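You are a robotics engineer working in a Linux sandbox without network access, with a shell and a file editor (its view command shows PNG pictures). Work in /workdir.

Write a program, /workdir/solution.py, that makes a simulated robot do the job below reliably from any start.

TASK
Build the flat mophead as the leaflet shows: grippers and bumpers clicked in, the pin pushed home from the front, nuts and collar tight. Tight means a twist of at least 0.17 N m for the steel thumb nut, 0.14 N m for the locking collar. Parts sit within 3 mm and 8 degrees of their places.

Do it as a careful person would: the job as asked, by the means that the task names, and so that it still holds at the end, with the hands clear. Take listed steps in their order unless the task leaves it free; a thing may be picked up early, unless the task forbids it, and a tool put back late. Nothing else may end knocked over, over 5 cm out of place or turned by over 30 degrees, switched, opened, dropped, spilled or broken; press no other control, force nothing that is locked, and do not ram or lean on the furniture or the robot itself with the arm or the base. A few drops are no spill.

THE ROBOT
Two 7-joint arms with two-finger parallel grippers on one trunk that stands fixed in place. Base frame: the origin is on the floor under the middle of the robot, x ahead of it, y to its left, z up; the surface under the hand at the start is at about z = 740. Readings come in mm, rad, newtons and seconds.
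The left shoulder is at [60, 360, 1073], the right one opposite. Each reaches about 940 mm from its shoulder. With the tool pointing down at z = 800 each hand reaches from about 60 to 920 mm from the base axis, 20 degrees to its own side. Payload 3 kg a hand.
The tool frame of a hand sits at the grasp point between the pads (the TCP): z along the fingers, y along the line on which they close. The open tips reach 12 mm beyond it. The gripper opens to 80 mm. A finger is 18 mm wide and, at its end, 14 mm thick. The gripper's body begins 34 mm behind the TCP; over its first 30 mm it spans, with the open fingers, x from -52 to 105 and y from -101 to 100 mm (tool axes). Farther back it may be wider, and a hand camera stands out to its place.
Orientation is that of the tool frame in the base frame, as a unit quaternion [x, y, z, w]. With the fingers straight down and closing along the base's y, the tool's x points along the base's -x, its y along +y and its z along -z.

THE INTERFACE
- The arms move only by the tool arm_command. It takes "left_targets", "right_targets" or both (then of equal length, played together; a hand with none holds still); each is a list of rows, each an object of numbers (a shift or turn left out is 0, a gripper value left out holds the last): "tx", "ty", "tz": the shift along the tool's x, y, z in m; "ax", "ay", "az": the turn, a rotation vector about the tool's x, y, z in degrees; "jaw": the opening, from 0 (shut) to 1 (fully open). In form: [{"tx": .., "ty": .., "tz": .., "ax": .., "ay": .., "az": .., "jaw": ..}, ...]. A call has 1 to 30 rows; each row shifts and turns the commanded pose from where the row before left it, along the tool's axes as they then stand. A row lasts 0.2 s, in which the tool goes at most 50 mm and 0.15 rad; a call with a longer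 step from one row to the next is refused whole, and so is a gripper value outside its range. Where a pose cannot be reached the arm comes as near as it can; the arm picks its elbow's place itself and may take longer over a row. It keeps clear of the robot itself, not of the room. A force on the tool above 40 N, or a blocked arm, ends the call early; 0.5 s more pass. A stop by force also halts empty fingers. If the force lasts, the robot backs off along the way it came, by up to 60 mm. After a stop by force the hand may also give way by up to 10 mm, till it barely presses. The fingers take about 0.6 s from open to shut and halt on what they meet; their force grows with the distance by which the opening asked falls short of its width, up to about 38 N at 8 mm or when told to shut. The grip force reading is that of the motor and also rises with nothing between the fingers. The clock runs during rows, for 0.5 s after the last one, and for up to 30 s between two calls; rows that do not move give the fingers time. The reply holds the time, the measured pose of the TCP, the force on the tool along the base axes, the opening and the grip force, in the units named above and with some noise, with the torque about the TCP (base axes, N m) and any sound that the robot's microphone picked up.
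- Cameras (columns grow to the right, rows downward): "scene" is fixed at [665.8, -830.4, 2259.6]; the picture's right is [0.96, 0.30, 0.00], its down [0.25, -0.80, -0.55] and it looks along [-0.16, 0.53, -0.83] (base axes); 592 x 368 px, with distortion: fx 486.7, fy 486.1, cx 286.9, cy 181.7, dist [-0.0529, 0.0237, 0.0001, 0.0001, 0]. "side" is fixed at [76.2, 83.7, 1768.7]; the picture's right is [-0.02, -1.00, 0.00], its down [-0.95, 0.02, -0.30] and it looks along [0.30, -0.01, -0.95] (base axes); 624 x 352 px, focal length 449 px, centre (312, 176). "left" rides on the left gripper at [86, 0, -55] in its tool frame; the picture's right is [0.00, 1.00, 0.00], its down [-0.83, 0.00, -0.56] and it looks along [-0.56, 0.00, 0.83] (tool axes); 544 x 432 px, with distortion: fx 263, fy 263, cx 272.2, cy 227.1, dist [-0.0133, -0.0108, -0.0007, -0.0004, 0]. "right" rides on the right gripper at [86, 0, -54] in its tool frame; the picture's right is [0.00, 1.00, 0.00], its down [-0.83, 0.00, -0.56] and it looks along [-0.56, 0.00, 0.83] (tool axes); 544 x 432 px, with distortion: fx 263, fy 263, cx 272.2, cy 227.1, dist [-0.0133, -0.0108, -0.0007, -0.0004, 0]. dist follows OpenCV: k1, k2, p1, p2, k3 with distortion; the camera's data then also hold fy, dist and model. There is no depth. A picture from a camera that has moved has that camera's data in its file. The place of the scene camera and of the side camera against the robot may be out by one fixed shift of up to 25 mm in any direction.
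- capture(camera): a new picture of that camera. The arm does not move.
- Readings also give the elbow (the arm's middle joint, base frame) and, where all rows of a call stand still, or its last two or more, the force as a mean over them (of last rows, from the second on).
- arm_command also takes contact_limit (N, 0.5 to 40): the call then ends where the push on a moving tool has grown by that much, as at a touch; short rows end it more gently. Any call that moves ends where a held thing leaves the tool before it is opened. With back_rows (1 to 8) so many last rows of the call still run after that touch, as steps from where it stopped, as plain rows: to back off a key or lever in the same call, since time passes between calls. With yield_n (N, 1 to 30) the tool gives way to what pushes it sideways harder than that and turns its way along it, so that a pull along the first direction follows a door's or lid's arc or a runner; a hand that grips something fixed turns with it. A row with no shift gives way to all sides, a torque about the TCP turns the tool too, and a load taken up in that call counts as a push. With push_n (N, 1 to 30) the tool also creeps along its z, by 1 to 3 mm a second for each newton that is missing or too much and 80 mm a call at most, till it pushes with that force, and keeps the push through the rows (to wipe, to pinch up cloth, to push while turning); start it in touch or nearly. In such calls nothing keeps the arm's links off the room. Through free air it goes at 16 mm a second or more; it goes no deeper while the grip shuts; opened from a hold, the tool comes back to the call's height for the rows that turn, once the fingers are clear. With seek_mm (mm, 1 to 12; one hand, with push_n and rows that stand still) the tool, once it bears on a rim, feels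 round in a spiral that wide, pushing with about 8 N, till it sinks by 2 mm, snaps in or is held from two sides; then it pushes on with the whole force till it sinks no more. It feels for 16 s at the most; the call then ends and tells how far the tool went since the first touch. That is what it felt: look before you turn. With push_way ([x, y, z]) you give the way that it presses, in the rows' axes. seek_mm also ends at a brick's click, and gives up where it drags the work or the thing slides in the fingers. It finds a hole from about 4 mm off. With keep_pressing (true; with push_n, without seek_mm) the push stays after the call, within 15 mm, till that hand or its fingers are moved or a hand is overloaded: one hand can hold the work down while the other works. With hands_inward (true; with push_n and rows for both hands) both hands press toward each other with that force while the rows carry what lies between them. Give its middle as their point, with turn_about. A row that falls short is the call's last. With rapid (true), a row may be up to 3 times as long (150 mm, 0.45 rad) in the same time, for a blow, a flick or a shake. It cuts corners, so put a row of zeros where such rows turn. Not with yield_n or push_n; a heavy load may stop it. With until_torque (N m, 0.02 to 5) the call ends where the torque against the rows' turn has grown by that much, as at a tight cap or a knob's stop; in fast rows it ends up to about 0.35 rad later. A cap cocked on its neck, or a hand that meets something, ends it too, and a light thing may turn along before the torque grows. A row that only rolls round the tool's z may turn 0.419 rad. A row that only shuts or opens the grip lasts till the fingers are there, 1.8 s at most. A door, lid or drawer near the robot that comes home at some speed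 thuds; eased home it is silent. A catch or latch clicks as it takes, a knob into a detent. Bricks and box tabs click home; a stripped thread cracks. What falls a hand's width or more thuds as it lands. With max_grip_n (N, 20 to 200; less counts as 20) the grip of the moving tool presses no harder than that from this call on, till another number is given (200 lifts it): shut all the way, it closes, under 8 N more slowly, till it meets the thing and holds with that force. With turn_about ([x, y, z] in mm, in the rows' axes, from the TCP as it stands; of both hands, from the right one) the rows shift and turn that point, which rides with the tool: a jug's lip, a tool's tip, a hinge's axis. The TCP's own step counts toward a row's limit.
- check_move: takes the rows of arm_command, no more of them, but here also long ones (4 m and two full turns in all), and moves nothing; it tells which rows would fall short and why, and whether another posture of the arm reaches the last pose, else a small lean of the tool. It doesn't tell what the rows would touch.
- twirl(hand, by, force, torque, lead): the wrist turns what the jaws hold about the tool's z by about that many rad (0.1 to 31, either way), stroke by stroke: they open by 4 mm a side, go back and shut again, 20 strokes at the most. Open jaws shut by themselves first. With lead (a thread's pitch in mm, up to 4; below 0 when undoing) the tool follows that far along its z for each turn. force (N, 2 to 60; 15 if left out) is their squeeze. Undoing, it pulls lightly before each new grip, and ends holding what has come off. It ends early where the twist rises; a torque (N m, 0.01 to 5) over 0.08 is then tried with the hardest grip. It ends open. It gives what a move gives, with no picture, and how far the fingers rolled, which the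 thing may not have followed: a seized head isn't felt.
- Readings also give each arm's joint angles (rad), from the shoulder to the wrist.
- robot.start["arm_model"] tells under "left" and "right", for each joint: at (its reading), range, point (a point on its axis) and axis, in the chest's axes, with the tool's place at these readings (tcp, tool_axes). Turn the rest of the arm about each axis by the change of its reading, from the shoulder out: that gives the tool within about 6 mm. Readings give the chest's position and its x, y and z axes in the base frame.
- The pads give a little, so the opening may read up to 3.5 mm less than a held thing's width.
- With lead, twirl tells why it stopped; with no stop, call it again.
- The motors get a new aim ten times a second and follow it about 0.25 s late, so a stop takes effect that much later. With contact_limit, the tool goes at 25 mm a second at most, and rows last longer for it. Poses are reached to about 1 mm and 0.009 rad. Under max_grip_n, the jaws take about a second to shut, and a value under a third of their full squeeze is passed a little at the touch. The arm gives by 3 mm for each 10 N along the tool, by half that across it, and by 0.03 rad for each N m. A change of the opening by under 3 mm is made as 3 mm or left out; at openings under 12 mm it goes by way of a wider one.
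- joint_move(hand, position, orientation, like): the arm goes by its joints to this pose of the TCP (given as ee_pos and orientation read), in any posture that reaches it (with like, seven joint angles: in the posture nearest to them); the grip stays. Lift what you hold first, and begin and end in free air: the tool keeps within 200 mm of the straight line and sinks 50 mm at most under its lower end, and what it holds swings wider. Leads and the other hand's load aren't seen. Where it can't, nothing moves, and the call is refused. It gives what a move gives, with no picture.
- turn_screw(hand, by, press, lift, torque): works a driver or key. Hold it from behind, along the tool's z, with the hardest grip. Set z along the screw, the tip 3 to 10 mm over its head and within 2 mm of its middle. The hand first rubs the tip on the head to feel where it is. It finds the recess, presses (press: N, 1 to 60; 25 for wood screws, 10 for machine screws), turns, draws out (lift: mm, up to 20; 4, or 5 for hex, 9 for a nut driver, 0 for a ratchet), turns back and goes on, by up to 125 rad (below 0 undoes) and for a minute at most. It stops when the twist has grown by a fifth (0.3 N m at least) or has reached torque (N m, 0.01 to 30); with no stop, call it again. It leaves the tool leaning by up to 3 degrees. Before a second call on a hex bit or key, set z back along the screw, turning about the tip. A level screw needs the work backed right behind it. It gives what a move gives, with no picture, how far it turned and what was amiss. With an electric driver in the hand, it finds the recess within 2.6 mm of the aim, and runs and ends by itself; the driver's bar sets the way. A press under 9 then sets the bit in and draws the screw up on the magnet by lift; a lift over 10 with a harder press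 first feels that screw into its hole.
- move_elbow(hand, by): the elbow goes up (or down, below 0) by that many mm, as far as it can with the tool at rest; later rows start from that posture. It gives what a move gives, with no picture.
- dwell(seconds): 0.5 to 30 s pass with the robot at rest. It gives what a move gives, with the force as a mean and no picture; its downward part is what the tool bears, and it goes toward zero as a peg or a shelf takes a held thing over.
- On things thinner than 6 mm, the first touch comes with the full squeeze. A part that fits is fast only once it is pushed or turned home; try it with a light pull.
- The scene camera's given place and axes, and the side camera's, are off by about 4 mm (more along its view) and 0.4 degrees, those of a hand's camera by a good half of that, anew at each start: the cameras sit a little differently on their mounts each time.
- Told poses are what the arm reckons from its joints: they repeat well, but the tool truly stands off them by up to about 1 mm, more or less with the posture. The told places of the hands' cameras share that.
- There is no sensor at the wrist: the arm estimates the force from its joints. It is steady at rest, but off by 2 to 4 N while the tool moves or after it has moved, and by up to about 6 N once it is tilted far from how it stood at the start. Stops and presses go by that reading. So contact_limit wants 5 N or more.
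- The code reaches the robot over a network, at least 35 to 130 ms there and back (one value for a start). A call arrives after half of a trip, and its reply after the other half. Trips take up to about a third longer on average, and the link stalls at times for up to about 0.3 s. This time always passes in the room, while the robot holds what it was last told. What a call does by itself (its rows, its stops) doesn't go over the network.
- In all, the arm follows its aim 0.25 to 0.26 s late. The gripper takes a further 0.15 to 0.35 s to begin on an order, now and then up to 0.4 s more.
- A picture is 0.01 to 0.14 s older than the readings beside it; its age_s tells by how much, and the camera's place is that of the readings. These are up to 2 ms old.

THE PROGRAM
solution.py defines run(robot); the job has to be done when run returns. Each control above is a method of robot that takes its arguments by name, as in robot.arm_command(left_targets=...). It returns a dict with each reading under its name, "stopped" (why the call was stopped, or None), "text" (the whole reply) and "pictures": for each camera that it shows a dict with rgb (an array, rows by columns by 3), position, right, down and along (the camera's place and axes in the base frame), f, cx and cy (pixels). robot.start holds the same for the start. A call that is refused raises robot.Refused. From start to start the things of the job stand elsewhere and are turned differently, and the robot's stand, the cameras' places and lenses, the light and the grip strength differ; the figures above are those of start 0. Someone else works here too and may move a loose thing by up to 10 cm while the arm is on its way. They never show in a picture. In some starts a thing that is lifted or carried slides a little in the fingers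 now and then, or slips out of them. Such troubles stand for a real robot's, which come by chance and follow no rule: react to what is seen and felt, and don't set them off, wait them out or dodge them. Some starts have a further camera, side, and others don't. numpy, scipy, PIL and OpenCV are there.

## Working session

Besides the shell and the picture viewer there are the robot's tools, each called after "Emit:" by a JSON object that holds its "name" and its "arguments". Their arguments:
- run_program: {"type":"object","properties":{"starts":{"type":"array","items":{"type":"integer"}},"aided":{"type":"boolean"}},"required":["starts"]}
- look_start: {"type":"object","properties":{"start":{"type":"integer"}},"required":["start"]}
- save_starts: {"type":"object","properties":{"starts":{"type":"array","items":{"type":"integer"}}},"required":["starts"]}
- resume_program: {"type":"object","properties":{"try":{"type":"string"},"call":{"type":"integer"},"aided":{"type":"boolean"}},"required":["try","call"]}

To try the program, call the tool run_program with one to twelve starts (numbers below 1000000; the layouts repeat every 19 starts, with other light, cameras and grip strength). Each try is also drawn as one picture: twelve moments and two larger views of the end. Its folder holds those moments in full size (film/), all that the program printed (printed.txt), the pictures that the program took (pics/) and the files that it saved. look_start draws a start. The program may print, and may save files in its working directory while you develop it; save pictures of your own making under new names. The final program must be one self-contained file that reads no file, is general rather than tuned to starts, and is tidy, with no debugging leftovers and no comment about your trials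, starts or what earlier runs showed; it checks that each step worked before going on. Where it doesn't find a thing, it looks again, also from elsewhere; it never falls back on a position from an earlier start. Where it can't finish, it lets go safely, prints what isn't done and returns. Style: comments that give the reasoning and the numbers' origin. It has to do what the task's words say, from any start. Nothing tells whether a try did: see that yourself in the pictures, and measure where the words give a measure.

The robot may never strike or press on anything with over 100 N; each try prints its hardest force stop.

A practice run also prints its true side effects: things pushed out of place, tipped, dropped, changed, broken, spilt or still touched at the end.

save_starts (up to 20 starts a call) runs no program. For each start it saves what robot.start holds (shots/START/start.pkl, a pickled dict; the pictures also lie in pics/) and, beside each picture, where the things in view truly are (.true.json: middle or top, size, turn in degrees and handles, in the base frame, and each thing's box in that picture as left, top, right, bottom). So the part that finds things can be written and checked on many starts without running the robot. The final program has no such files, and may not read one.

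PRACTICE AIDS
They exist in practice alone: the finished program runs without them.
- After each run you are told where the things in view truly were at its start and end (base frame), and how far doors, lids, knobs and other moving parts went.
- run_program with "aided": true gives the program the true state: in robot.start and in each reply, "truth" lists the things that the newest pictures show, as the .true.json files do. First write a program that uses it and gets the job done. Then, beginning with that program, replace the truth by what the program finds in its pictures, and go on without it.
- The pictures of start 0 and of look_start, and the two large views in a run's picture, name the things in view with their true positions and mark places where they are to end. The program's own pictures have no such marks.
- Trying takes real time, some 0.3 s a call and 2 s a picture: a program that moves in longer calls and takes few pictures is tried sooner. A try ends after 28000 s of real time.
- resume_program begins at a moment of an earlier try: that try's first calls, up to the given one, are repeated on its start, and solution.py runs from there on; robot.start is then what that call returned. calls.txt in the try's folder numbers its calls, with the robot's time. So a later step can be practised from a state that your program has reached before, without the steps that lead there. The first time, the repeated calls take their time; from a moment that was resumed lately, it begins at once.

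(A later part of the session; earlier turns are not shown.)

```bash
cd /workdir && cat src/b_vis.py
```

```text
# ---------------------------------------------------------------------------------------------
# Seeing: a shape's edges are laid over a picture and moved until they lie on its edges.
# ---------------------------------------------------------------------------------------------

TONES = ('table', 'grey', 'black', 'blue', 'green', 'yellow', 'red', 'other')
HIDDEN = -1


class View:
    """One picture with its camera. fix is the camera's true pose in the axes of the told one,
    and tint the table's colour in this camera."""

    def __init__(self, picture, fix=None, tint=None):
        self.rgb = np.asarray(picture['rgb'])
        axes = np.array([picture['right'], picture['down'], picture['along']]).T
        self.told = Pose(picture['position'], Rotation.from_matrix(axes).as_matrix())
        self.camera = self.told if fix is None else self.told @ fix
        self.focal = np.array([picture['f'], picture.get('fy', picture['f'])], float)
        self.centre = np.array([picture['cx'], picture['cy']], float)
        self.dist = np.array(picture.get('dist', np.zeros(5)), float)
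        self.size = np.array(self.rgb.shape[1::-1])
        self.tint = tint
        self.tool = None
        self.hand = []
        self._maps = {}

    def project(self, points):
        local = self.camera.inv(points)
        x, y = np.moveaxis(local[..., :2] / np.maximum(local[..., 2:], 1e-3), -1, 0)
        k1, k2, p1, p2, k3 = self.dist
        r2 = np.minimum(x * x + y * y, 2.5)     # the lens model folds back outside the picture
        gain = 1 + r2 * (k1 + r2 * (k2 + r2 * k3))
        bent = [x * gain + 2 * p1 * x * y + p2 * (r2 + 2 * x * x), y * gain + 2 * p2 * x * y + p1 * (r2 + 2 * y * y)]
        return np.stack(bent, -1) * self.focal + self.centre

    def rays(self, pixels):
        flat = (np.asarray(pixels, float).reshape(-1, 1, 2) - self.centre) / self.focal
        flat = cv2.undistortPoints(flat, np.eye(3), self.dist).reshape(-1, 2)
        return np.c_[flat, np.ones(len(flat))] @ self.camera.R.T

    def shows(self, points, others=(), margin=1.0):
        """Which points lie in the picture, hidden neither by the fingers nor by the other things."""
        pixels = self.project(points)
        seen = ((pixels > 4) & (pixels < self.size - 5)).all(-1)
        for solids, pose, grow in self.hand + [(solids, pose, margin) for solids, pose in others]:
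            if seen.any():
                eye = pose.inv(self.camera.p)
                seen[seen] = first_hit(solids, eye, pose.inv(points[seen]) - eye, grow)[0] > 1
        return seen

    def map(self, name):
        """Lab colours; or blueness, greenness and brightness as logarithms; or each pixel's index in
        TONES; or a measure that rises into things of one tone whatever the light."""
        if name not in self._maps:
            if name == 'lab':
                lab = cv2.cvtColor(self.rgb.astype(np.float32) / 255, cv2.COLOR_RGB2Lab)
                self._maps[name] = cv2.GaussianBlur(lab, (0, 0), 0.6)
            elif name == 'log':
                r, g, b = cv2.split(np.log(cv2.GaussianBlur(self.rgb.astype(np.float32), (0, 0), 1.0) + 4))
                self._maps[name] = np.stack([b - r, g - r, (r + g + b) / 3], -1)
            elif name == 'tones':
                # The beige top varies by 0.03 in blueness, and metal is bluer by 0.1 to 0.3.
                # Shadows darken the top by 0.5, and black plastic is darker by 1 or more.
                blue, green, light = np.moveaxis(self.map('log') - self.tint, -1, 0)
                tests = {'blue': (blue > 0.6) & (green < 0.6 * blue), 'green': (green > 0.2) & (green > 0.6 * blue),
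                         'yellow': (blue < -0.6) & (green > 0.35 * blue), 'red': green < -0.35, 'black': light < -0.9,
                         'grey': blue > 0.085, 'table': blue > -0.15}
                tones = [TONES.index(tone) for tone in tests]
                self._maps[name] = np.select(list(tests.values()), tones, TONES.index('other'))
            else:
                r, g, b = cv2.split(cv2.GaussianBlur(self.rgb.astype(np.float32), (0, 0), 0.7))
                total = r + g + b + 20
                self._maps.update(black=-0.35 * np.log(total), blue=(b - r) / total, yellow=(g - b) / total,
                                  green=1.3 * (g - r) / total, red=(r - g) / total)
        return self._maps[name]

    def sample(self, name, pixels):
        at = np.asarray(pixels, np.float32)
        return cv2.remap(self.map(name), at[..., 0], at[..., 1], cv2.INTER_LINEAR, borderMode=cv2.BORDER_REPLICATE)


class Edges:
    """Points on edges of a shape, with their normals in a view. side is +1 where the tone lies
    along the normal, -1 where it lies against it and 0 where the contrast may go either way."""

    def __init__(self, view, points, normals, tones, side):
        self.view, self.points, self.normals, self.tones, self.side = view, points, normals, tones, side

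    @classmethod
    def of(cls, view, shape, pose, others=(), spacing=3.5):
        """The edges that the view should show, about spacing pixels apart."""
        eye = pose.inv(view.camera.p)
        drawn = [solid for solid in shape if solid.drawn]
        outlines = [solid.outline(eye, spacing * norm(eye) / view.focal[0]) for solid in drawn]
        points, tangents = (np.vstack(column) for column in zip(*outlines))
        tones = np.concatenate([[solid.tone] * len(line[0]) for solid, line in zip(drawn, outlines)])
        pixels = view.project(pose(points))
        along = view.project(pose(points + tangents * 0.5)) - pixels
        length = np.linalg.norm(along, axis=1)
        keep = view.shows(pose(points), others) & (first_hit(shape, eye, points - eye, -0.06)[0] > 1)
        keep &= length > 0.1 * view.focal[0] / np.linalg.norm(points - eye, axis=1)     # not seen end-on
        points, tones, pixels = points[keep], tones[keep], pixels[keep]
        normals = (along[keep] / length[keep, None])[:, ::-1] * [1, -1]
        side = np.zeros(len(points))
        names = np.array([solid.tone for solid in shape])
        for sign in SIDES if len(points) else ():
            depth, which = first_hit(shape, eye, view.rays(pixels + sign * 0.7 * normals) @ pose.R)
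            side += sign * (np.isfinite(depth) & (names[which] == tones))
        # Of coloured solids only the silhouette is sure to show; bare metal shows its creases too.
        either = np.isin(tones, ('grey', 'hole'))
        side[either] = 0
        keep = either | (side != 0)
        return cls(view, points[keep], normals[keep], tones[keep], side[keep])

    def strength(self, pose, offsets):
        """How much the picture looks like this edge, at offsets (half a pixel apart) along each normal."""
        wider = np.r_[offsets[0] - np.arange(4, 0, -1) / 2, offsets, offsets[-1] + np.arange(1, 5) / 2]
        grid = self.view.project(pose(self.points))[:, None] + wider[None, :, None] * self.normals[:, None]
        lab = self.view.sample('lab', grid)
        strength = np.linalg.norm(lab[:, 5:-3] - lab[:, 3:-5], axis=2)
        for tone in set(self.tones[self.side != 0]):
            rows = (self.tones == tone) & (self.side != 0)
            tint = self.view.sample(tone, grid[rows])
            strength[rows] *= np.clip((tint[:, 8:] - tint[:, :-8]) * self.side[rows, None] / 0.08, 0, 1)
        return strength

    def match(self, pose, reach):
        """Finds the picture's edge within reach pixels of each point; a strong, near one wins."""
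        offsets = np.arange(-reach, reach + 0.1, 0.5)
        strength = self.strength(pose, offsets)
        peaks = np.zeros_like(strength)
        inner = strength[:, 1:-1]
        peaks[:, 1:-1] = np.where((inner >= strength[:, :-2]) & (inner > strength[:, 2:]), inner, 0)
        best = (np.sqrt(peaks) * np.exp(-0.75 * (offsets / reach) ** 2)).argmax(1).clip(1, len(offsets) - 2)
        rows = np.arange(len(best))
        a, b, c = (strength[rows, best + k] for k in (-1, 0, 1))
        offset = offsets[best] + np.clip(0.25 * (a - c) / np.minimum(a - 2 * b + c, -1e-6), -0.25, 0.25)
        self.found = self.view.project(pose(self.points)) + offset[:, None] * self.normals
        self.weight = np.clip((peaks[rows, best] - 0.8) / 2.5, 0, 1)    # grain makes steps of under 1

    def misses(self, pose):
        return ((self.view.project(pose(self.points)) - self.found) * self.normals).sum(1)


class Fit:
    """A pose found in pictures. count edge points should show, and share of them were met within a pixel."""

    def __init__(self, pose, share=0.0, edges=()):
        self.pose, self.share, self.edges = pose, share, edges
        self.count = sum(len(e.points) for e in edges)


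def best_fit(fits):
    return max(fits, key=lambda fit: fit.share)


def fit_edges(edges_at, pose, slack, reaches=(6, 4, 2.5, 2)):
    """Robust least squares on the pose. slack is how far it may be off, in its own six freedoms."""
    slack = np.array(slack, float) + 1e-4
    start, nudge = pose, np.zeros(6)
    for reach in reaches:
        edges = [e for e in edges_at(pose) if len(e.points)]
        if sum(len(e.points) for e in edges) < 8:
            return Fit(pose)
        for e in edges:
            e.match(pose, reach)

        def misses(by):
            return np.concatenate([e.misses(start.nudged(by)) for e in edges])

        base = misses(nudge)
        slope = np.stack([(misses(nudge + 0.01 * axis) - base) / 0.01 for axis in np.eye(6)], 1)
        trust = np.concatenate([e.weight for e in edges])
        step = np.zeros(6)
        for _ in range(8):
            # Neighbouring points err alike, so each counts as if it were good to 0.8 pixel only.
            weight = trust / (1 + ((base + slope @ step) / (reach / 4)) ** 2) ** 1.5 / 0.8 ** 2
            normal = slope.T @ (slope * weight[:, None]) + np.diag(slack ** -2)
            step = -np.linalg.solve(normal, slope.T @ (weight * base) + nudge / slack ** 2)
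        nudge = nudge + step
        pose = start.nudged(nudge)
    met = np.minimum(2 * trust, 1) * (np.abs(base + slope @ step) < 1)
    return Fit(pose, float(met.mean()), edges)


def fit_shape(views, shape, pose, slack, others=(), reaches=(6, 4, 2.5, 2)):
    return fit_edges(lambda at: [Edges.of(view, shape, at, others) for view in views], pose, slack, reaches)


def fit_widely(views, shape, pose, slack, others=()):
    """Highlights on bare metal can trap a fit, so a poor one is tried again from guesses round it."""
    best = best_fit(fit_shape(views, shape, pose, slack, others, reaches) for reaches in ((8, 5, 3, 2), (2.5, 2)))
    steps = [sign * step for step in np.diag(slack) if step.max() >= 2 for sign in SIDES]
    for step in steps * 2:
        if best.share < 0.75:
            fit = fit_shape(views, shape, best.pose.nudged(step), slack, others, (5, 3, 2, 2))
            best = fit if fit.share > best.share + 0.05 else best
    return best


def camera_fix(view, width):
    """The camera's true place on its mount, from the two black pads, whose place in the tool is known.

    The told turn of the camera is good to 0.25 degrees, which matters little so near by.
    """
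    points, inward = [], []
    for s in SIDES:
        y, z = s * (width / 2 + np.linspace(2, 7.5, 8)), np.linspace(-3, 8, 14)
        points += [np.c_[0 * y + 8.5, y, 0 * y + 10.15], np.c_[0 * y - 8.5, y, 0 * y - 5.15],
                   np.c_[0 * z + 8.5, 0 * z + s * (width / 2 + 9.5), z]]
        inward += [[0, 0, -1]] * 8 + [[0, 0, 1]] * 8 + [[0, -s, 0]] * 14
    points, inward = np.vstack(points), np.array(inward, float)
    tangents = np.cross(inward, [1, 0, 0])

    def edges_at(pose):
        pixels = view.project(pose(points))
        normals = (view.project(pose(points + tangents)) - pixels)[:, ::-1] * [1, -1]
        normals /= np.linalg.norm(normals, axis=1)[:, None]
        side = np.sign(((view.project(pose(points + inward)) - pixels) * normals).sum(1))
        return [Edges(view, points, normals, np.array(['black'] * len(points)), side)]

    slack = (6, 6, 6, 0, 0, 0.3)
    guesses = [view.tool.moved(view.camera.R @ shift) for shift in mesh((-2.5, 2.5), (-2.5, 2.5), (-4, 4))]
    best = best_fit(fit_edges(edges_at, guess, slack, (10, 6, 3, 2)) for guess in guesses)
    best = fit_edges(edges_at, best.pose, slack, (2, 2))
    return view.told.inv @ view.tool @ best.pose.inv @ view.camera, best.share
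```

```bash
cd /workdir && cat src/c_find.py
```

```text
# ---------------------------------------------------------------------------------------------
# Finding: blobs of a part's tone tell where to try its shape, and its edges tell if it is there.
# ---------------------------------------------------------------------------------------------

CELL = 2.5
XS, YS = np.arange(200, 1020, CELL), np.arange(-640, 680, CELL)     # all that the arms can reach


class Search:
    """The tones of some views, in which what is already accounted for is marked as hidden."""

    def __init__(self, views):
        self.views, self.known = views, []
        self.rays = [view.rays(mesh(*(np.arange(0, n, 2) for n in view.size))) for view in views]
        self.tones = [view.map('tones').astype(np.int8) for view in views]
        for k, view in enumerate(views):
            # Beyond 62 degrees from plumb, the least height throws a thing far out of place.
            flat = -self.rays[k][:, 2] < 0.47 * np.linalg.norm(self.rays[k], axis=1)
            self.tones[k][self._spread(k, flat) | self.silhouette(k, *view.hand[0][:2], 3)] = HIDDEN
            self.tones[k][[0, -1]] = self.tones[k][:, [0, -1]] = HIDDEN

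    def _spread(self, k, marks):
        width, height = self.views[k].size
        return marks.reshape((width + 1) // 2, -1).T.repeat(2, 0).repeat(2, 1)[:height, :width]

    def silhouette(self, k, shape, pose, grow):
        camera, rays = self.views[k].camera.p, self.rays[k]
        eye = pose.inv(camera)
        points = np.vstack([solid.outline(eye, 20)[0] for solid in shape])
        middle = pose(points.mean(0)) - camera
        radius = np.linalg.norm(points - points.mean(0), axis=1).max() + grow + 10
        near = np.linalg.norm(np.cross(rays, middle), axis=1) < radius * np.linalg.norm(rays, axis=1)
        near[near] = np.isfinite(first_hit(shape, eye, rays[near] @ pose.R, grow)[0])
        return self._spread(k, near)

    def explain(self, shape, pose, grow=3.0):
        self.known.append((shape, pose))
        for k, tones in enumerate(self.tones):
            tones[self.silhouette(k, shape, pose, grow)] = HIDDEN

    def at(self, k, pixels):
        column, row = np.moveaxis(np.clip(pixels + 0.5, 0, self.views[k].size - 1).astype(int), -1, 0)
        return self.tones[k][row, column]

    def plan(self, tones, height):
        """For each cell of a level grid: the share of the views that show one of the tones there."""
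        points = mesh(XS, YS, [TABLE + height])
        seen = np.array([self.at(k, view.project(points)) for k, view in enumerate(self.views)])
        hits = np.isin(seen, [TONES.index(t) for t in tones]).sum(0)
        return (hits / np.maximum((seen != HIDDEN).sum(0), 1)).reshape(len(XS), -1).astype(np.float32)

    def table_edges(self):
        """The x of the table's front edge, the y of its right and left edge, and how much darker
        it is beyond these two. The edges are the strongest long steps of brightness."""
        points, light = mesh(XS, YS, [TABLE]), []
        for k, view in enumerate(self.views):
            pixels = view.project(points).reshape(len(XS), -1, 2)
            light.append(np.ma.array(view.sample('log', pixels)[..., 2], mask=self.at(k, pixels) == HIDDEN))
        light = np.ma.stack(light)
        middle = light[:, (XS > 480) & (XS < 780)]
        ahead = np.ma.median(abs(light[:, 4:] - light[:, :-4]), 0)[:, np.abs(YS) < 350].filled(0)
        aside = np.ma.median(abs(middle[..., 4:] - middle[..., :-4]), 0).filled(0)
        front = XS[2:-2][(np.percentile(ahead, 25, axis=1) * (XS[2:-2] < 600)).argmax()]
        edges = {s: YS[2:-2][(np.percentile(aside, 25, axis=0) * (s * YS[2:-2] > 250)).argmax()] for s in SIDES}

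        def brightness(y):
            return np.ma.median(middle[..., np.abs(YS - y) < 15])

        return front, edges, {s: brightness(y - s * 30) - brightness(y + s * 45) for s, y in edges.items()}

    def blobs(self, tones, within, least):
        """The cells of each patch of the tones that has least mm2 or more, the largest first."""
        mask = ((self.plan(tones, 10) > 0.45) & within).astype(np.uint8)
        mask = cv2.morphologyEx(mask, cv2.MORPH_OPEN, np.ones((2, 2)))
        count, names = cv2.connectedComponents(mask)
        blobs = [np.argwhere(names == n) * CELL + (XS[0], YS[0]) for n in range(1, count)]
        return sorted((blob for blob in blobs if len(blob) * CELL ** 2 >= least), key=len, reverse=True)

    def slide(self, points, tones, reach, step):
        """The level shift that lays most of the points on their tones, and the share that it does."""
        shifts = mesh(*[np.arange(-reach, reach + 0.1, step)] * 2, [0])
        middle, hits, seen = points.mean(0), 0, 0
        for k, view in enumerate(self.views):
            pixels = view.project(points)
            if (self.at(k, pixels) != HIDDEN).any():
                under = self.at(k, pixels + (view.project(middle + shifts) - view.project(middle))[:, None])
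                # A hidden point speaks neither for a place nor against it.
                hits, seen = hits + ((under == tones) + 0.3 * (under == HIDDEN)).sum(1), seen + len(points)
        score = hits / max(seen, 1) - 1e-4 * np.linalg.norm(shifts, axis=1)
        return shifts[score.argmax()], score.max()

    def likeness(self, shape, pose):
        """How the shape's silhouette and the patch of its tones overlap, from 0 to 1."""
        own = [TONES.index(solid.tone) for solid in shape if solid.tone in TONES]
        both = either = 0
        for k, tones in enumerate(self.tones):
            inside = self.silhouette(k, shape, pose, 0) & (tones != HIDDEN)
            if inside.any():
                toned = np.isin(tones, own) & self.silhouette(k, shape, pose, 6)
                both, either = both + (inside & toned).sum(), either + (inside | toned).sum()
        return both / max(either, 100)

    def near(self, spot, count=4):
        """The views that show a spot from the least distance."""
        views = [view for view in self.views if view.shows(np.array([spot]))[0]]
        return sorted(views, key=lambda view: norm(view.camera.p - spot))[:count]

    def identify(self, kind, blob, rests):
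        """The best fit of a part in one of its resting poses on a blob, with its likeness."""
        shape, spot = SHAPES[kind], (*blob.mean(0), TABLE)
        reach = np.clip(np.ptp(blob, axis=0).max() / 2, 9, 36) // 3 * 3
        guesses = []
        for rest, yaws in rests:
            points, tones = skin(shape, rest, 5)
            points, tones = points[tones != 'hole'], np.array([TONES.index(t) for t in tones[tones != 'hole']])
            thin = max(1, len(points) // 120)
            for yaw in yaws:
                place = level(*spot, yaw)
                shift, score = self.slide(place(points[::thin]), tones[::thin], reach, 3)
                guesses.append((score, place.moved(shift), rest, points, tones))
        # Tones alone can't tell a shaft from the grey plate under it, so the edges rank the guesses.
        views, best = self.near(np.add(spot, (0, 0, 10))) or self.views, max(guess[0] for guess in guesses)
        guesses = [guess for guess in guesses if guess[0] > (0.5 if kind == 'pin' else 0.8) * best]
        guesses.sort(key=lambda guess: -guess[0] / 2
                    - fit_shape(views[:2], shape, guess[1] @ guess[2], (3, 3, 1, 0, 0, 3), (), (3,)).share)
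        fits = []
        for _, place, rest, points, tones in guesses[:GUESSES[kind]]:
            pose = place.moved(self.slide(place(points), tones, 4.5, 1.5)[0]) @ rest
            fits.append(fit_shape(views, shape, pose, slack_at_rest(kind, pose, 3, 10), self.known, (5, 3, 2, 2)))
        if not fits:
            return Fit(level(*spot)), 0.0
        best = max(fits, key=lambda fit: fit.share + 0.25 * bore_shows(views, kind, fit.pose))
        return best, self.likeness(shape, best.pose)

    def bar(self, taken, length, behind, yaws, closed):
        """The place of a long patch in the plan: length by behind, bare in front and at the ends,
        and bare at the back if it is closed. Its origin is in the middle of its front edge."""
        offsets = np.arange(-100, 101) * CELL
        guesses = []
        for yaw in yaws:
            u, v, _ = level(0, 0, 0, yaw).inv(mesh(offsets, offsets, [0])).T.reshape(3, len(offsets), -1)
            along, deep = np.abs(u) < length / 2, (v > 0) & (v < behind)
            ends = (np.abs(u) < length / 2 + 20) & ~along & deep
            sides = along & ~deep & (v > -12) & (v < behind + 12 * closed)
            kernel = (along & deep) / (along & deep).sum() - 0.7 * sides / sides.sum() - 0.3 * ends / ends.sum()
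            _, score, _, (j, i) = cv2.minMaxLoc(cv2.filter2D(taken, -1, kernel, borderType=cv2.BORDER_CONSTANT))
            guesses.append((score, level(XS[i], YS[j], TABLE, yaw)))
        return max(guesses, key=lambda guess: guess[0])


def rests_of(kind):
    """The ways in which a part is laid out, each with the turns about the vertical that tell it apart."""
    def every(step, period=360):
        return np.arange(0, period, step)

    if kind == 'pin':
        # On the table its tip dips by 6 degrees; on the pin rest, or half on it, it lies higher.
        return [(Pose((8, 0, z), rot('y', dip)), every(15)) for z, dip in ((7.2, 6), (11, 0), (8, -6), (11, 14))]
    return [(Pose(), [0] if kind in ROUND else every(10, 360 if kind == 'clamp' else 180))]


# How many guesses are worth a full fit: the more ways a part can lie, the more.
GUESSES = {'gripper': 1, 'nut': 1, 'collar': 1, 'bumper': 2, 'fork': 3, 'clamp': 6, 'socket': 6, 'pin': 6}


def stands(pose):
    """If a part stands upright on the table. A fit from afar may lean by 10 degrees, but a part
    that truly leans on something is also raised."""
    return pose.R[2, 2] > np.cos(np.radians(15)) and pose.p[2] < TABLE + 3.5


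def over(kind):
    """The turn that lays a part upside down in its place."""
    return Pose((0, 0, 2 * middle_of(kind)[2]), rot('x', 180))


def is_askew(kind, pose):
    """If a part lies other than flat on the table, be it upright or upside down."""
    return kind != 'pin' and not stands(pose) and not stands(pose @ over(kind))


def settled(kind, pose):
    """A part that lies all but flat on the table does so exactly."""
    if kind == 'pin' or is_askew(kind, pose):
        return pose
    turn = Pose() if stands(pose) else over(kind)
    return level(*(pose @ turn).p[:2], TABLE, (pose @ turn).yaw) @ turn


def slack_at_rest(kind, pose, shift, turn):
    """How far a fit may move a part that lies on the table, in the part's own freedoms."""
    if kind == 'pin':
        return shift, shift, 1.5, 0, 4, turn
    if is_askew(kind, pose):
        return shift, shift, shift, turn, turn, 2 * turn
    return shift, shift, 1, 0, 0, turn * (kind not in ROUND)


def bore_shows(views, kind, pose):
    """Nuts and clamps are told from other grey things by a dark bore: 1 if it shows, 0 if not."""
    if kind not in GREY:
        return 1.0
    bore = SHAPES[kind][-1]
    angles = spaced(0, 2 * np.pi, 0.6)
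    ring = np.c_[np.cos(angles), np.sin(angles), 0 * angles]
    darker = []
    for view in views:
        inner, outer = (view.sample('log', view.project(pose((*bore.at, bore.span[1]) + radius * ring))[None])[0, :, 2]
                        for radius in (1.0, bore.radius + 3.5))
        darker.append(np.median(outer) - inner.mean())
    return float(np.clip(np.median(darker) / 0.4, 0, 1))


def true_way_up(views, kind, pose):
    """The pose, or else the one turned over: by the whole shape, and by the marks of the underside."""
    if kind not in UNDERSIDES:
        return pose
    par, marks = UNDERSIDES[kind]
    bare = [Placed(solid, Pose(), False) for solid in SHAPES[kind]]

    def met(guess):
        whole = fit_widely(views, SHAPES[kind] + marks, guess, slack_at_rest(kind, guess, 3, 0))
        under = fit_shape(views, bare + marks, whole.pose, (0.7, 0.7, 1, 0, 0, 0), (), (2,))
        return whole.share + (under.share if under.count > 20 else par), whole.pose

    (score, _), (other_score, turned) = met(pose), met(pose @ over(kind))
    return turned if other_score > score else pose


# The turns that bring a part onto each of its faces or to a lean, and after how many degrees its outline repeats.
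WHEEL = [('x', 0, 1), ('x', 30, 360), ('x', 90, 180), ('x', 180, 1)]
LANDINGS = {'gripper': WHEEL, 'nut': WHEEL, 'collar': WHEEL[:3], 'pin': [('y', 6, 360), ('y', -12, 360)],
            'socket': [('x', 0, 180)] + [(axis, angle, 360) for axis in 'xy' for angle in (70, 90, 105)],
            'bumper': [('x', 0, 180), ('x', 16, 360), ('y', 90, 180)],
            'fork': [('x', 0, 180), ('x', 180, 180)] + [(axis, angle, 360) for axis in 'xy' for angle in (22, 60, 90)],
            'clamp': [('x', 0, 360), ('x', 180, 180), ('x', 90, 180), ('y', 90, 180), ('y', 15, 360), ('y', -15, 360)]}
HIDDEN_EDGE = 0.35     # an edge that can't be seen counts as much as one that is met by chance


class Hunt(Search):
    """The search for a part that has tumbled. It may lie on any face, and on the frame, whose plate is
    as grey as some parts are. So this goes by edges."""

    def __init__(self, views, kind, frame, things):
        super().__init__(views)
        self.kind, self.tone = kind, SHAPES[kind][0].tone
        built = frame.shape[1:] + [Box(*sides, (0, PLATE)) for s in SIDES
                                   for sides in (((-190, 190), (s * 44, s * 45)), ((s * 189, s * 190), (-45, 45)))]
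        alike = [solid for solid in built if solid.tone == self.tone] + built[-1:]
        # What shows the part's tone within the outline of a thing of another tone lies on top of that.
        on_top = [(tones == TONES.index(self.tone)) & self.silhouette(k, built, frame.pose, -2)
                  & ~self.silhouette(k, alike, frame.pose, 2.5) for k, tones in enumerate(self.tones)]
        self.explain(built, frame.pose, 2.5)
        for tones, pixels in zip(self.tones, on_top):
            tones[pixels] = TONES.index(self.tone)
        for thing in things:
            self.explain(thing.shape, thing.pose, 2.5)

    def spots(self, within):
        """The ten places with the most edges of the part's tone that are not accounted for."""
        points, rough = mesh(XS, YS, [TABLE + 18]), []
        for k, view in enumerate(self.views):
            step = np.linalg.norm(cv2.morphologyEx(view.map('lab'), cv2.MORPH_GRADIENT, np.ones((3, 3))), axis=2)
            edges = ((step > 3 * np.median(step)) & (self.tones[k] == TONES.index(self.tone))).astype(np.float32)
            pixels = view.project(points).reshape(len(XS), -1, 2).astype(np.float32)
            rough.append(cv2.remap(cv2.GaussianBlur(edges, (0, 0), 7), pixels, None, cv2.INTER_LINEAR))
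        # What only one view shows is a glint or a shadow.
        rough = np.sort(rough, 0)[-3:-1].mean(0) * within
        peaks = np.argwhere((rough == cv2.dilate(rough, np.ones((11, 11)))) & (rough > 0.015))
        return [(XS[i], YS[j], TABLE) for i, j in sorted(peaks, key=lambda peak: -rough[tuple(peak)])[:10]]

    def slide_edges(self, views, shape, pose, shifts):
        """The share of the shape's edges that lie on steps in the pictures at the best shift, and that pose."""
        met = [np.zeros((len(shifts), 1))]
        for view in views:
            edges = Edges.of(view, shape, pose, spacing=4.5)
            pixels = view.project(pose(edges.points)) + (view.project(pose.p + shifts) - view.project(pose.p))[:, None]
            if len(edges.points):
                ahead, behind = (pixels + 1.3 * sign * edges.normals for sign in SIDES)
                step = np.linalg.norm(view.sample('lab', ahead) - view.sample('lab', behind), axis=2) / 4 - 0.3
                if edges.side.any():
                    tint = (view.sample(self.tone, ahead) - view.sample(self.tone, behind)) * edges.side / 0.15
                    step = np.where(edges.side, tint, step)
                hidden = self.at(self.views.index(view), pixels) == HIDDEN
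                met.append(np.where(hidden, HIDDEN_EDGE, np.clip(step, 0, 1)))
        met = np.hstack(met).mean(1)
        return met.max(), pose.moved(shifts[met.argmax()])

    def find(self, spots):
        """The fits of the part near the spots, each with its merit and its middle."""
        kind, shape, found = self.kind, SHAPES[self.kind], []
        points = skin(shape, Pose(), 5)[0]
        middle, reach = middle_of(kind), np.ptp(points, axis=0).max() / 4 + 6
        shifts = mesh(*[spaced(-reach, reach, 2.2)] * 2, [0])
        for spot in spots:
            views, guesses = self.near(np.add(spot, (0, 0, 18))), []
            for (axis, angle, period), z in itertools.product(LANDINGS[kind], (0, PLATE, 18, BLOCK_TOP + 1)):
                turn = rot(axis, angle)
                rest = Pose((*-(turn @ middle)[:2], z - (points @ turn[2]).min()), turn)
                ways = [self.slide_edges(views[:3], shape, level(*spot, yaw) @ rest, shifts)
                        for yaw in range(0, period, 12)]
                guesses += sorted(ways, key=lambda way: -way[0])[:2]
            for _, guess in sorted(guesses, key=lambda guess: -guess[0])[:10]:
                fit = fit_shape(views, shape, guess, slack_at_rest(kind, guess, 3, 10), self.known, (5, 3, 2, 2))
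                seen = fit.count / max(1, sum(len(Edges.of(view, shape, fit.pose).points) for view in views))
                # From afar a lean hardly shows in a small part, and most parts lie flat on a face.
                flat = np.abs(fit.pose.R[2]).max() > np.cos(np.radians(8))
                found.append((HIDDEN_EDGE + seen * (fit.share - HIDDEN_EDGE) + 0.08 * flat, fit.pose(middle), fit.pose))
        return found
```

```bash
cd /workdir && cat src/d_arm.py src/e_bench.py
```

```text
# ---------------------------------------------------------------------------------------------
# Moving
# ---------------------------------------------------------------------------------------------

class Trouble(Exception):
    """A step did not go as it should; it may be tried again."""


class Refusal(Trouble):
    """The robot would not make a move."""


# Beside the troubles that are foreseen, a picture with nothing to measure in it makes the numerics fail.
MISHAPS = (Trouble, ValueError, IndexError, cv2.error)


class Link:
    """The robot, with its latest readings."""

    def __init__(self, robot):
        self.robot, self.readings = robot, robot.start
        self.snaps = 0      # how many parts were heard to click in, and not to pop out again

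    def call(self, control, **arguments):
        try:
            reply = getattr(self.robot, control)(**arguments)
        except self.robot.Refused as refusal:
            raise Refusal(f'{control} was refused: {refusal}') from None
        if 'left_ee_pos' in reply:
            self.readings = reply
        sounds = ' '.join(line for line in reply['text'].split('\n') if 'heard' in line)
        self.snaps += ('snap' in sounds or 'click' in sounds) - ('pop' in sounds)
        return reply


def as_row(step):
    return dict(zip(('tx', 'ty', 'tz', 'ax', 'ay', 'az'), map(float, np.r_[step[:3] / 1000, step[3:]])))


STILL = {'tx': 0.0}


class Arm:
    def __init__(self, link, name):
        self.link, self.name = link, name
        self.side = 1 if name == 'left' else -1
        start = link.robot.start
        model = start['arm_model'][name]
        chest = Pose(start['chest position'], np.array(start['chest axes']).T)
        self.zero, self.limits = np.array(model['at']), np.array(model['range'])
        self.pivots, self.axes = chest(model['point']), np.array(model['axis']) @ chest.R.T
        self.tool_at_zero = chest @ Pose(model['tcp'], Rotation.from_matrix(np.array(model['tool_axes']).T).as_matrix())
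        self.parked = downward((440, 370 * self.side, 1035), 0, -20)
        self.fix, self.tint, self.mounts = Pose(), None, []
        # The thing in the jaws, its pose in the tool's axes, its width and how it was first seen there.
        self.load = self.inhand = self.held_width = self.sighted = None

    def read(self, what):
        return self.link.readings[f'{self.name}_{what}']

    @property
    def pose(self):
        return Pose(self.read('ee_pos'), Rotation.from_quat(self.read('orientation')).as_matrix())

    @property
    def joints(self):
        return np.array(self.read('joint angles'), float)

    @property
    def width(self):
        return float(self.read('grip_width'))

    @property
    def force(self):
        return np.array(self.read('ft_force'), float)

    def forward(self, joints):
        """The tool's pose at these joint angles (rad), and a point on each joint's axis, and the axes."""
        chain, pivots, axes = Pose(), [], []
        for pivot, axis, angle in zip(self.pivots, self.axes, joints - self.zero):
            pivots.append(chain(pivot))
            axes.append(chain.R @ axis)
            turn = cv2.Rodrigues(axis * angle)[0]
            chain = chain @ Pose(pivot - turn @ pivot, turn)
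        return chain @ self.tool_at_zero, np.array(pivots), np.array(axes)

    def solve(self, pose, near=None, flipped=False):
        """Joint angles that reach the pose well within their ranges, or None.

        From a posture near, they are those at which a straight move ends, for which the arm takes the
        least steps of its joints. Else the third joint is held at 0. The elbow then stands straight
        over the line from shoulder to wrist, farthest from walls, table and other arm.
        flipped asks for the posture in which the forearm is rolled over.
        """
        free, stride = list(range(7)), 0.15
        if near is None:
            out = pose.p - 200 * pose.R[:, 2] - self.pivots[0]
            bearing = np.arctan2(out[1], out[0])
            middle = self.limits[6].mean()
            roll = wrap(self.side * (np.radians(pose.yaw) - bearing) - middle, 2 * np.pi) + middle
            near = [-self.side * bearing, 0.4, 0] + ([2.2, -1.9, 0.6, -0.5] if flipped else [2.0, 0, 0.8, roll])
            free, stride = [0, 1, 3, 4, 5, 6], 0.5
        joints = np.array(near, float)
        for _ in range(20):
            tool, pivots, axes = self.forward(joints)
            error = np.r_[pose.p - tool.p, cv2.Rodrigues(pose.R @ tool.R.T)[0].ravel()]
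            if norm(error[:3]) < 0.2 and norm(error[3:]) < 0.002:
                return joints if self.leeway(joints) > 0 else None
            jacobian = np.vstack([np.cross(axes, tool.p - pivots).T, axes.T])
            step = np.linalg.lstsq(jacobian[:, free], error, rcond=1e-7)[0]
            joints[free] += step * min(1.0, stride / np.abs(step).max())
        return None

    def leeway(self, joints):
        """The least room that a joint has (rad). Under 0.7 rad the elbow is all but straight."""
        ends = np.minimum(joints - self.limits[:, 0], self.limits[:, 1] - joints)
        return min(ends.min() - 0.04, joints[3] - 0.7)

    def move(self, control, **arguments):
        reply = self.link.call(control, **arguments)
        if self.load and 'left the tool' in (reply['stopped'] or ''):
            lost, self.load = self.load, None
            raise Trouble(f'the {PARTS[lost.kind].name} has slipped from the fingers')
        return reply

    def rows(self, rows, **options):
        for first in range(0, len(rows), 30):
            reply = self.move('arm_command', **{f'{self.name}_targets': rows[first:first + 30]}, **options)
            if reply['stopped']:
                break
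        return reply

    def line(self, *goals, stride=40.0, rest=0, **options):
        """Goes straight through the goals, stride mm a row at most, and then rests for some rows."""
        rows, here = [], self.pose
        for goal in goals:
            whole = here.to(goal)
            count = int(max(1, np.ceil(norm(whole[:3]) / stride), np.ceil(norm(whole[3:]) / 7)))
            way = [here.nudged(whole * k / count) for k in range(count + 1)]
            rows += [as_row(a.to(b)) for a, b in zip(way, way[1:])]
            here = goal
        return self.rows(rows + [STILL] * rest, **options)

    def arrived(self, reply, goal):
        if reply['stopped'] or norm(self.pose.p - goal.p) > 8:
            raise Trouble(f"the {self.name} hand was held up: {reply['stopped'] or 'out of reach'}")

    def go(self, *goals, **options):
        """A move through free air. Rows count from the commanded pose, which the tool may not have had."""
        if max(np.abs(self.pose.to(goal)).max() for goal in goals) > 0.4:
            reply = self.line(*goals, **options)
            if not reply['stopped'] and norm(self.pose.p - goals[-1].p) > 3:
                reply = self.line(goals[-1], **options)
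            self.arrived(reply, goals[-1])

    def feel(self, goal, limit=5, stride=1.5):
        """Goes slowly till it touches something, and tells if it did."""
        return bool(self.line(goal, stride=stride, contact_limit=limit)['stopped'])

    def withdraw(self):
        """Lifts the open fingers off a part; slowly, for a fast move strays by more than their gap."""
        self.go(self.pose.raised(50), stride=10, rest=1)

    def push(self, force, way=(0, 0, -1), **options):
        """Presses along a direction of the base frame."""
        way = self.pose.R.T @ way
        # The push overshoots by up to as much as it is raised, so a hard one is built up in stages.
        for share in (1 / 3, 2 / 3) if force > 20 else ():
            self.rows([STILL] * 4, push_n=force * share, push_way=way.tolist())
        reply = self.rows([STILL] * 8, push_n=force, push_way=way.tolist(), **options)
        if not options and not reply['stopped']:
            # A plain push leaves the commanded pose ahead of the tool, by what the arm has given.
            self.rows([as_row(np.r_[-force * way * (0.15, 0.15, 0.3), 0, 0, 0])])

    def posture(self, pose, joints=None):
        """Goes by the joints, into the given posture or else any. Tells if the robot found a way."""
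        like = {} if joints is None else {'like': joints.tolist()}
        try:
            reply = self.move('joint_move', hand=self.name, position=pose.p.tolist(),
                              orientation=Rotation.from_matrix(pose.R).as_quat().tolist(), **like)
        except Refusal:
            return False
        self.arrived(reply, pose)
        return True

    def swing(self, pose):
        """Goes by the joints from one place high over the table to another."""
        if norm(self.pose.to(pose)) > 5 and not (self.posture(pose, self.solve(pose)) or self.posture(pose)):
            raise Trouble(f'the {self.name} arm finds no way')

    def jaw(self, width):
        if abs(width - self.width) > 1:
            self.rows([{'jaw': float(np.clip(width / 80, 0, 1))}])

    def view_of(self, picture):
        view = View(picture, self.fix, self.tint)
        # The camera's pose is told in finer steps than the tool's, so the tool is placed from it.
        self.mounts.append(view.told.inv @ self.pose)
        turn = Rotation.from_matrix([mount.R for mount in self.mounts]).mean().as_matrix()
        view.tool = view.told @ Pose(np.median([mount.p for mount in self.mounts], axis=0), turn)
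        view.hand = [(fingers(self.width), view.tool, 1.5)]
        return view

    def calibrate(self, views):
        """Learns the camera's place on its mount and its colour cast from views over the table."""
        fixes = sorted((camera_fix(view, self.width) for view in views), key=lambda fix: -fix[1])[:3]
        self.fix = Pose(np.median([fix.p for fix, _ in fixes], axis=0), fixes[0][0].R)
        top = mesh(np.arange(460, 700, 8), np.arange(-380, 400, 8), [TABLE])
        colours = [view.sample('log', view.project(top[view.shows(top)])[None])[0] for view in views]
        self.tint = np.median(np.vstack(colours), 0)
        for view in views:
            view.camera, view.tint = view.told @ self.fix, self.tint

    def look(self):
        return self.view_of(self.link.call('capture', camera=self.name)['pictures'][self.name])


# ---------------------------------------------------------------------------------------------
# What is known of the bench
# ---------------------------------------------------------------------------------------------

class Thing:
    """Something on the table. The hands keep pad mm off its cloud of surface points."""

    def __init__(self, kind, pose, shape=None, pad=4.0):
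        self.kind, self.shape, self.pad = kind, shape or SHAPES[kind], pad
        self.move(pose)

    def move(self, pose):
        self.pose = pose
        self.cloud, self.tones = skin(self.shape, pose, 10 if self.kind == 'leaflet' else 5)

    @property
    def middle(self):
        return self.pose(middle_of(self.kind))

    @property
    def tipped(self):
        return self.kind != 'pin' and not stands(self.pose)


def clutter(blob):
    """A patch that is no part. The tallest such thing, the socket's stand, is 22 mm high."""
    middle, size, yaw = cv2.minAreaRect(blob.astype(np.float32))
    return Thing('clutter', level(*middle, TABLE, yaw), [Box(*[(-s / 2, s / 2) for s in size], (0, 22))])


# The tones in the order of search, the parts that have them, and the least patch (mm2) that can be one.
TONED = (('black', ['socket'], 150), ('green', ['fork'], 400), ('yellow', ['bumper'], 400), ('blue', ['gripper'], 200),
         ('red', ['collar', 'pin'], 80), ('grey', GREY, 100))
# The share of edges, the likeness and the bore that a part must show. Colour alone tells the coloured
# ones; the grey ones have to be told from the socket's stand and the pin's rest.
PROOF = {'clamp': (0.65, 0.6, 0.5), 'nut': (0.6, 0.2, 0.6), 'pin': (0.52, 0.25, 0), 'other': (0.5, 0.55, 0)}


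class Bench:
    def __init__(self):
        self.frame = None
        self.built = []         # (kind, seat) of each part that is on the frame
        self.fast = []          # the seats of those that are clicked in, screwed tight or pushed home
        self.loose = []
        self.fixed = []         # the leaflet, and clutter
        self.top = None         # the table's front edge, and its right and left edge
        self.walls = {}
        self.holders = []       # the socket's stand and the pin's rest
        self.sought = set()     # the things that a hand has gone for
        self.counted = Counter(socket=1)    # how many parts of a kind have to be in sight; nothing hides the socket
        self.handled = set()    # the kinds that were taken up in the present step, and may have tumbled

    @property
    def things(self):
        return [self.frame] * bool(self.frame) + self.loose + self.fixed

    def assembly(self, without=None):
        """The frame with its parts. Only what is clicked in sits exactly enough to place the frame by."""
        return SHAPES['frame'] + [Placed(solid, seat, kind in ('gripper', 'bumper'))
                                  for kind, seat in self.built if seat is not without for solid in SHAPES[kind]]

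    def open_seats(self, kind):
        return [seat for seat in PARTS[kind].seats if (kind, seat) not in self.built]

    def set_built(self, built):
        self.built = built
        self.frame = Thing('frame', self.frame.pose, self.assembly(), 2.5)

    def strike_off(self, seat):
        self.set_built([entry for entry in self.built if entry[1] is not seat])

    def fit_built(self, views, kind, seat, slack, others=(), offsets=(Pose(),)):
        """The best fit of a part that sits on the frame, at one of the offsets from its seat."""
        others = [(self.assembly(seat), self.frame.pose), *others]
        return best_fit(fit_shape(views, SHAPES[kind], self.frame.pose @ seat @ offset, slack, others)
                        for offset in offsets)

    def fit_pin(self, views):
        """The pin in the fork, however far in it is."""
        offsets = [Pose((-out, 0, 0)) for out in range(0, 20, 4)]
        return self.fit_built(views, 'pin', PIN_SEAT, (3, 1, 1, 0, 0.3, 0.3), (), offsets)

    def socket_stands(self, views, others=()):
        return self.fit_built(views, 'socket', SOCKET_SEAT, (3, 3, 1, 1, 1, 1), others).share > 0.4

    def check_joint(self, views):
        """Till the pin is home it may stay in the fork or fall out, and without it the socket can topple."""
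        if not self.open_seats('socket') and PIN_SEAT not in self.fast:
            self.strike_off(PIN_SEAT)
            if self.fit_pin(views).share > 0.4:
                self.set_built(self.built + [('pin', PIN_SEAT)])
            elif not self.socket_stands(views):
                self.strike_off(SOCKET_SEAT)

    def survey(self, views, leniency=0.0):
        """Finds everything anew, from views that cover the table."""
        search = Search(views)
        if self.top is None:
            front, edges, darker = search.table_edges()
            self.top = front, edges[-1], edges[1]
            # Beyond a free edge the floor shows, darker by 0.8 or more; else a wall stands 30 mm off it.
            self.walls = {side: side * edges[side] + 25 for side in SIDES if darker[side] < 0.55}
        front, right, left = self.top
        within = (XS > front + 5)[:, None] & (YS > right + 5) & (YS < left - 8)

        edge = search.bar(search.plan(TONES[1:], 8) * within, 380, 90, np.arange(-180, 0, 2), True)[1]
        rough = edge @ level(0, 45, 0)
        near = search.near(rough.p) or views
        fit = fit_shape(near, self.assembly(), rough, (4, 4, 0, 0, 0, 1.5), (), (8, 5, 3, 2, 2))
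        if fit.share < 0.5:
            raise Trouble('the frame is not in sight')
        self.frame = Thing('frame', level(*fit.pose.p[:2], TABLE, fit.pose.yaw), self.assembly(), 2.5)
        self.check_joint(near)
        search.explain(self.frame.shape, self.frame.pose)

        foot = search.bar(search.plan(TONES[1:], 0) * within, 420, 16, np.arange(-120, -60, 1.5), False)[1]
        before, self.loose, self.fixed = self.loose, [], [Thing('leaflet', foot, pad=8)]
        search.explain(SHAPES['leaflet'], foot, 5)
        within &= (XS < foot.p[0] + 150)[:, None]

        # By its tone alone, a part that has tumbled may pass for one that stands.
        suspects = self.handled | {thing.kind for thing in before if thing.tipped}
        self.find_standing(search, within, set(PARTS) - suspects, leniency)
        for kind in filter(self.lost, PARTS):
            self.find_tumbled(search, within, kind, [thing for thing in before if thing.kind == kind], leniency)
        self.find_standing(search, within, suspects, leniency)
        self.counted |= self.count()
        # What is left over is clutter, but for the shade inside the collar and the floor that shows at the edges.
        within &= (XS > front + 25)[:, None] & (YS > right + 25) & (YS < left - 25)
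        collars = [thing.pose.p[:2] for thing in self.loose if thing.kind == 'collar']
        self.fixed += [clutter(blob) for blob in search.blobs(TONES[1:-1], within, 100)
                       if all(norm(blob.mean(0) - middle) > 15 for middle in collars)]
        self.holders = self.holders or self.fixed[1:]

    def count(self):
        return Counter([kind for kind, _ in self.built] + [thing.kind for thing in self.loose])

    def missing(self, kind):
        return self.count()[kind] < len(PARTS[kind].seats)

    def expect(self, kind):
        """One more part of a kind than is built in must lie somewhere, if only on its side."""
        self.counted |= {kind: 1 + sum(built == kind for built, _ in self.built)}

    def lost(self, kind):
        return self.count()[kind] < self.counted[kind]

    def find_standing(self, search, within, wanted, leniency):
        for tone, kinds, least in TONED:
            # A second round takes apart what lay in one patch.
            for _ in range(2):
                blobs = search.blobs([tone], within, least)
                self.match_blobs(search, blobs, [kind for kind in kinds if kind in wanted], leniency)

    def match_blobs(self, search, blobs, kinds, leniency):
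        found = []
        for k, blob in enumerate(blobs):
            for kind in filter(self.missing, kinds):
                fit, likeness = search.identify(kind, blob, rests_of(kind))
                bore = bore_shows(search.near(fit.pose.p) or search.views, kind, fit.pose)
                shown = np.array([fit.share, likeness, bore]) - self.doubt(kind, fit.pose.p)
                if (shown >= np.array(PROOF.get(kind, PROOF['other'])) - leniency).all():
                    found.append((shown.sum(), k, kind, fit.pose))
        taken = set()
        for _, k, kind, pose in sorted(found, key=lambda entry: -entry[0]):
            if k not in taken and self.missing(kind):
                taken.add(k)
                self.add_loose(search, kind, pose)

    def doubt(self, kind, spot):
        """The socket's stand and the rest under the pin pass for a clamp or a nut, which need more proof there."""
        holders = self.holders + [thing for thing in self.loose if thing.kind == 'pin']
        gaps = [np.linalg.norm((thing.cloud - spot)[:, :2], axis=1).min() for thing in holders]
        return 0.17 * (kind in GREY and min(gaps, default=np.inf) < 5)

    def find_tumbled(self, search, within, kind, before, leniency):
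        """Looks where such parts were before, and wherever their tone shows."""
        known = self.loose + self.fixed + self.holders * (kind in GREY)
        hunt, finds, middles = Hunt(search.views, kind, self.frame, known), [], []
        for merit, middle, pose in hunt.find([(*thing.middle[:2], TABLE) for thing in before] + hunt.spots(within)):
            merit -= self.doubt(kind, middle)
            # Some spots on the frame pass for a grey part too, so what a hand has gone for in vain comes later.
            in_vain = sum(thing.tipped and norm(thing.middle - middle) < 20 for thing in self.sought)
            finds += [(merit - 0.15 * in_vain, middle, pose)] * int(merit > 0.64 - leniency)
        for _, middle, pose in sorted(finds, key=lambda find: -find[0]):
            if self.lost(kind) and all(norm(middle - other) > 22 for other in middles):
                middles.append(middle)
                self.add_loose(search, kind, true_way_up(hunt.near(middle), kind, pose))

    def add_loose(self, search, kind, pose):
        self.loose.append(Thing(kind, settled(kind, pose)))
        search.explain(SHAPES[kind], pose)

    def clutter_at(self, spot):
        return [thing for thing in self.fixed if thing.kind == 'clutter' and norm((thing.pose.p - spot)[:2]) < 45]

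    def hiding(self, but=None):
        """What may stand in a line of sight."""
        return [(thing.shape, thing.pose) for thing in [self.frame] + self.loose if thing is not but]

    def check_unmoved(self, view):
        """Someone else works here: each coloured part in plain view of an empty hand must be where it was."""
        for thing in self.loose:
            points = thing.cloud[thing.tones != 'hole']
            seen = view.shows(points, self.hiding(thing))
            far = norm((points[0] - view.camera.p)[:2]) > 260
            if thing.kind in (*GREY, 'pin') or seen.mean() < 0.7 or far:
                continue
            column, row = view.project(points[seen]).round().astype(int).T
            if (view.map('tones')[row, column] == TONES.index(thing.shape[0].tone)).mean() < 0.3:
                raise Trouble(f'a {PARTS[thing.kind].name} is no longer where it was')

    def rooms(self, tool, boxes, skip=(), enough=30.0):
        """How far boxes in a tool's axes stay from each wall and each thing, up to enough."""
        corners = tool(np.vstack([box.corners for box in boxes]))
        rooms = [wall - (side * corners[:, 1]).max() for side, wall in self.walls.items()]
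        lo, hi, back = corners.min(0) - enough, corners.max(0) + enough, tool.inv
        for thing in self.things:
            points = back(thing.cloud[((thing.cloud > lo) & (thing.cloud < hi)).all(1)])
            near = len(points) and thing not in skip
            rooms.append(min(box.distance(points).min() for box in boxes) - thing.pad if near else enough)
        return np.array(rooms + [enough])

    def arm_room(self, arm, joints):
        """How far wrist and forearm stay from the walls, from what is tall and from the other hand, parked.
        They are taken as balls; the forearm's flat side stands out by 130 mm along the wrist's axis."""
        tool, pivots, axes = arm.forward(joints)
        wrist, elbow = pivots[5], pivots[3]
        balls = np.array([tool((0, 0, -135)), tool((0, 0, -200)), wrist, (wrist + elbow) / 2, elbow,
                          wrist + 70 * axes[5], wrist - 70 * axes[5]])
        radii = np.array([60, 60, 65, 75, 115, 60, 60])
        rooms = [wall - (side * balls[:, 1] + radii).max() for side, wall in self.walls.items()]
        other = arm.parked(HAND_CORNERS) * (1, -1, 1) + (0, 35 * arm.side, 0)
        tall = np.vstack([other] + [thing.cloud[thing.cloud[:, 2] > TABLE + 60] for thing in self.things])
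        return min(rooms + [(np.linalg.norm(tall[:, None] - balls, axis=2) - radii).min()])

    def free_spots(self, near, room, skip=()):
        """Places on the table with so much room round them, the nearest first."""
        front, right, left = self.top
        behind = self.fixed[0].pose.p[0] if self.fixed else 700
        spots = mesh(np.arange(front + 60, behind - 40, 25), np.arange(right + 60, left - 60, 25))
        taken = np.vstack([thing.cloud[::2, :2] for thing in self.things if thing not in skip])
        spots = [spot for spot in spots if np.linalg.norm(taken - spot, axis=1).min() > room]
        return sorted(spots, key=lambda spot: norm(spot - near[:2]))
```

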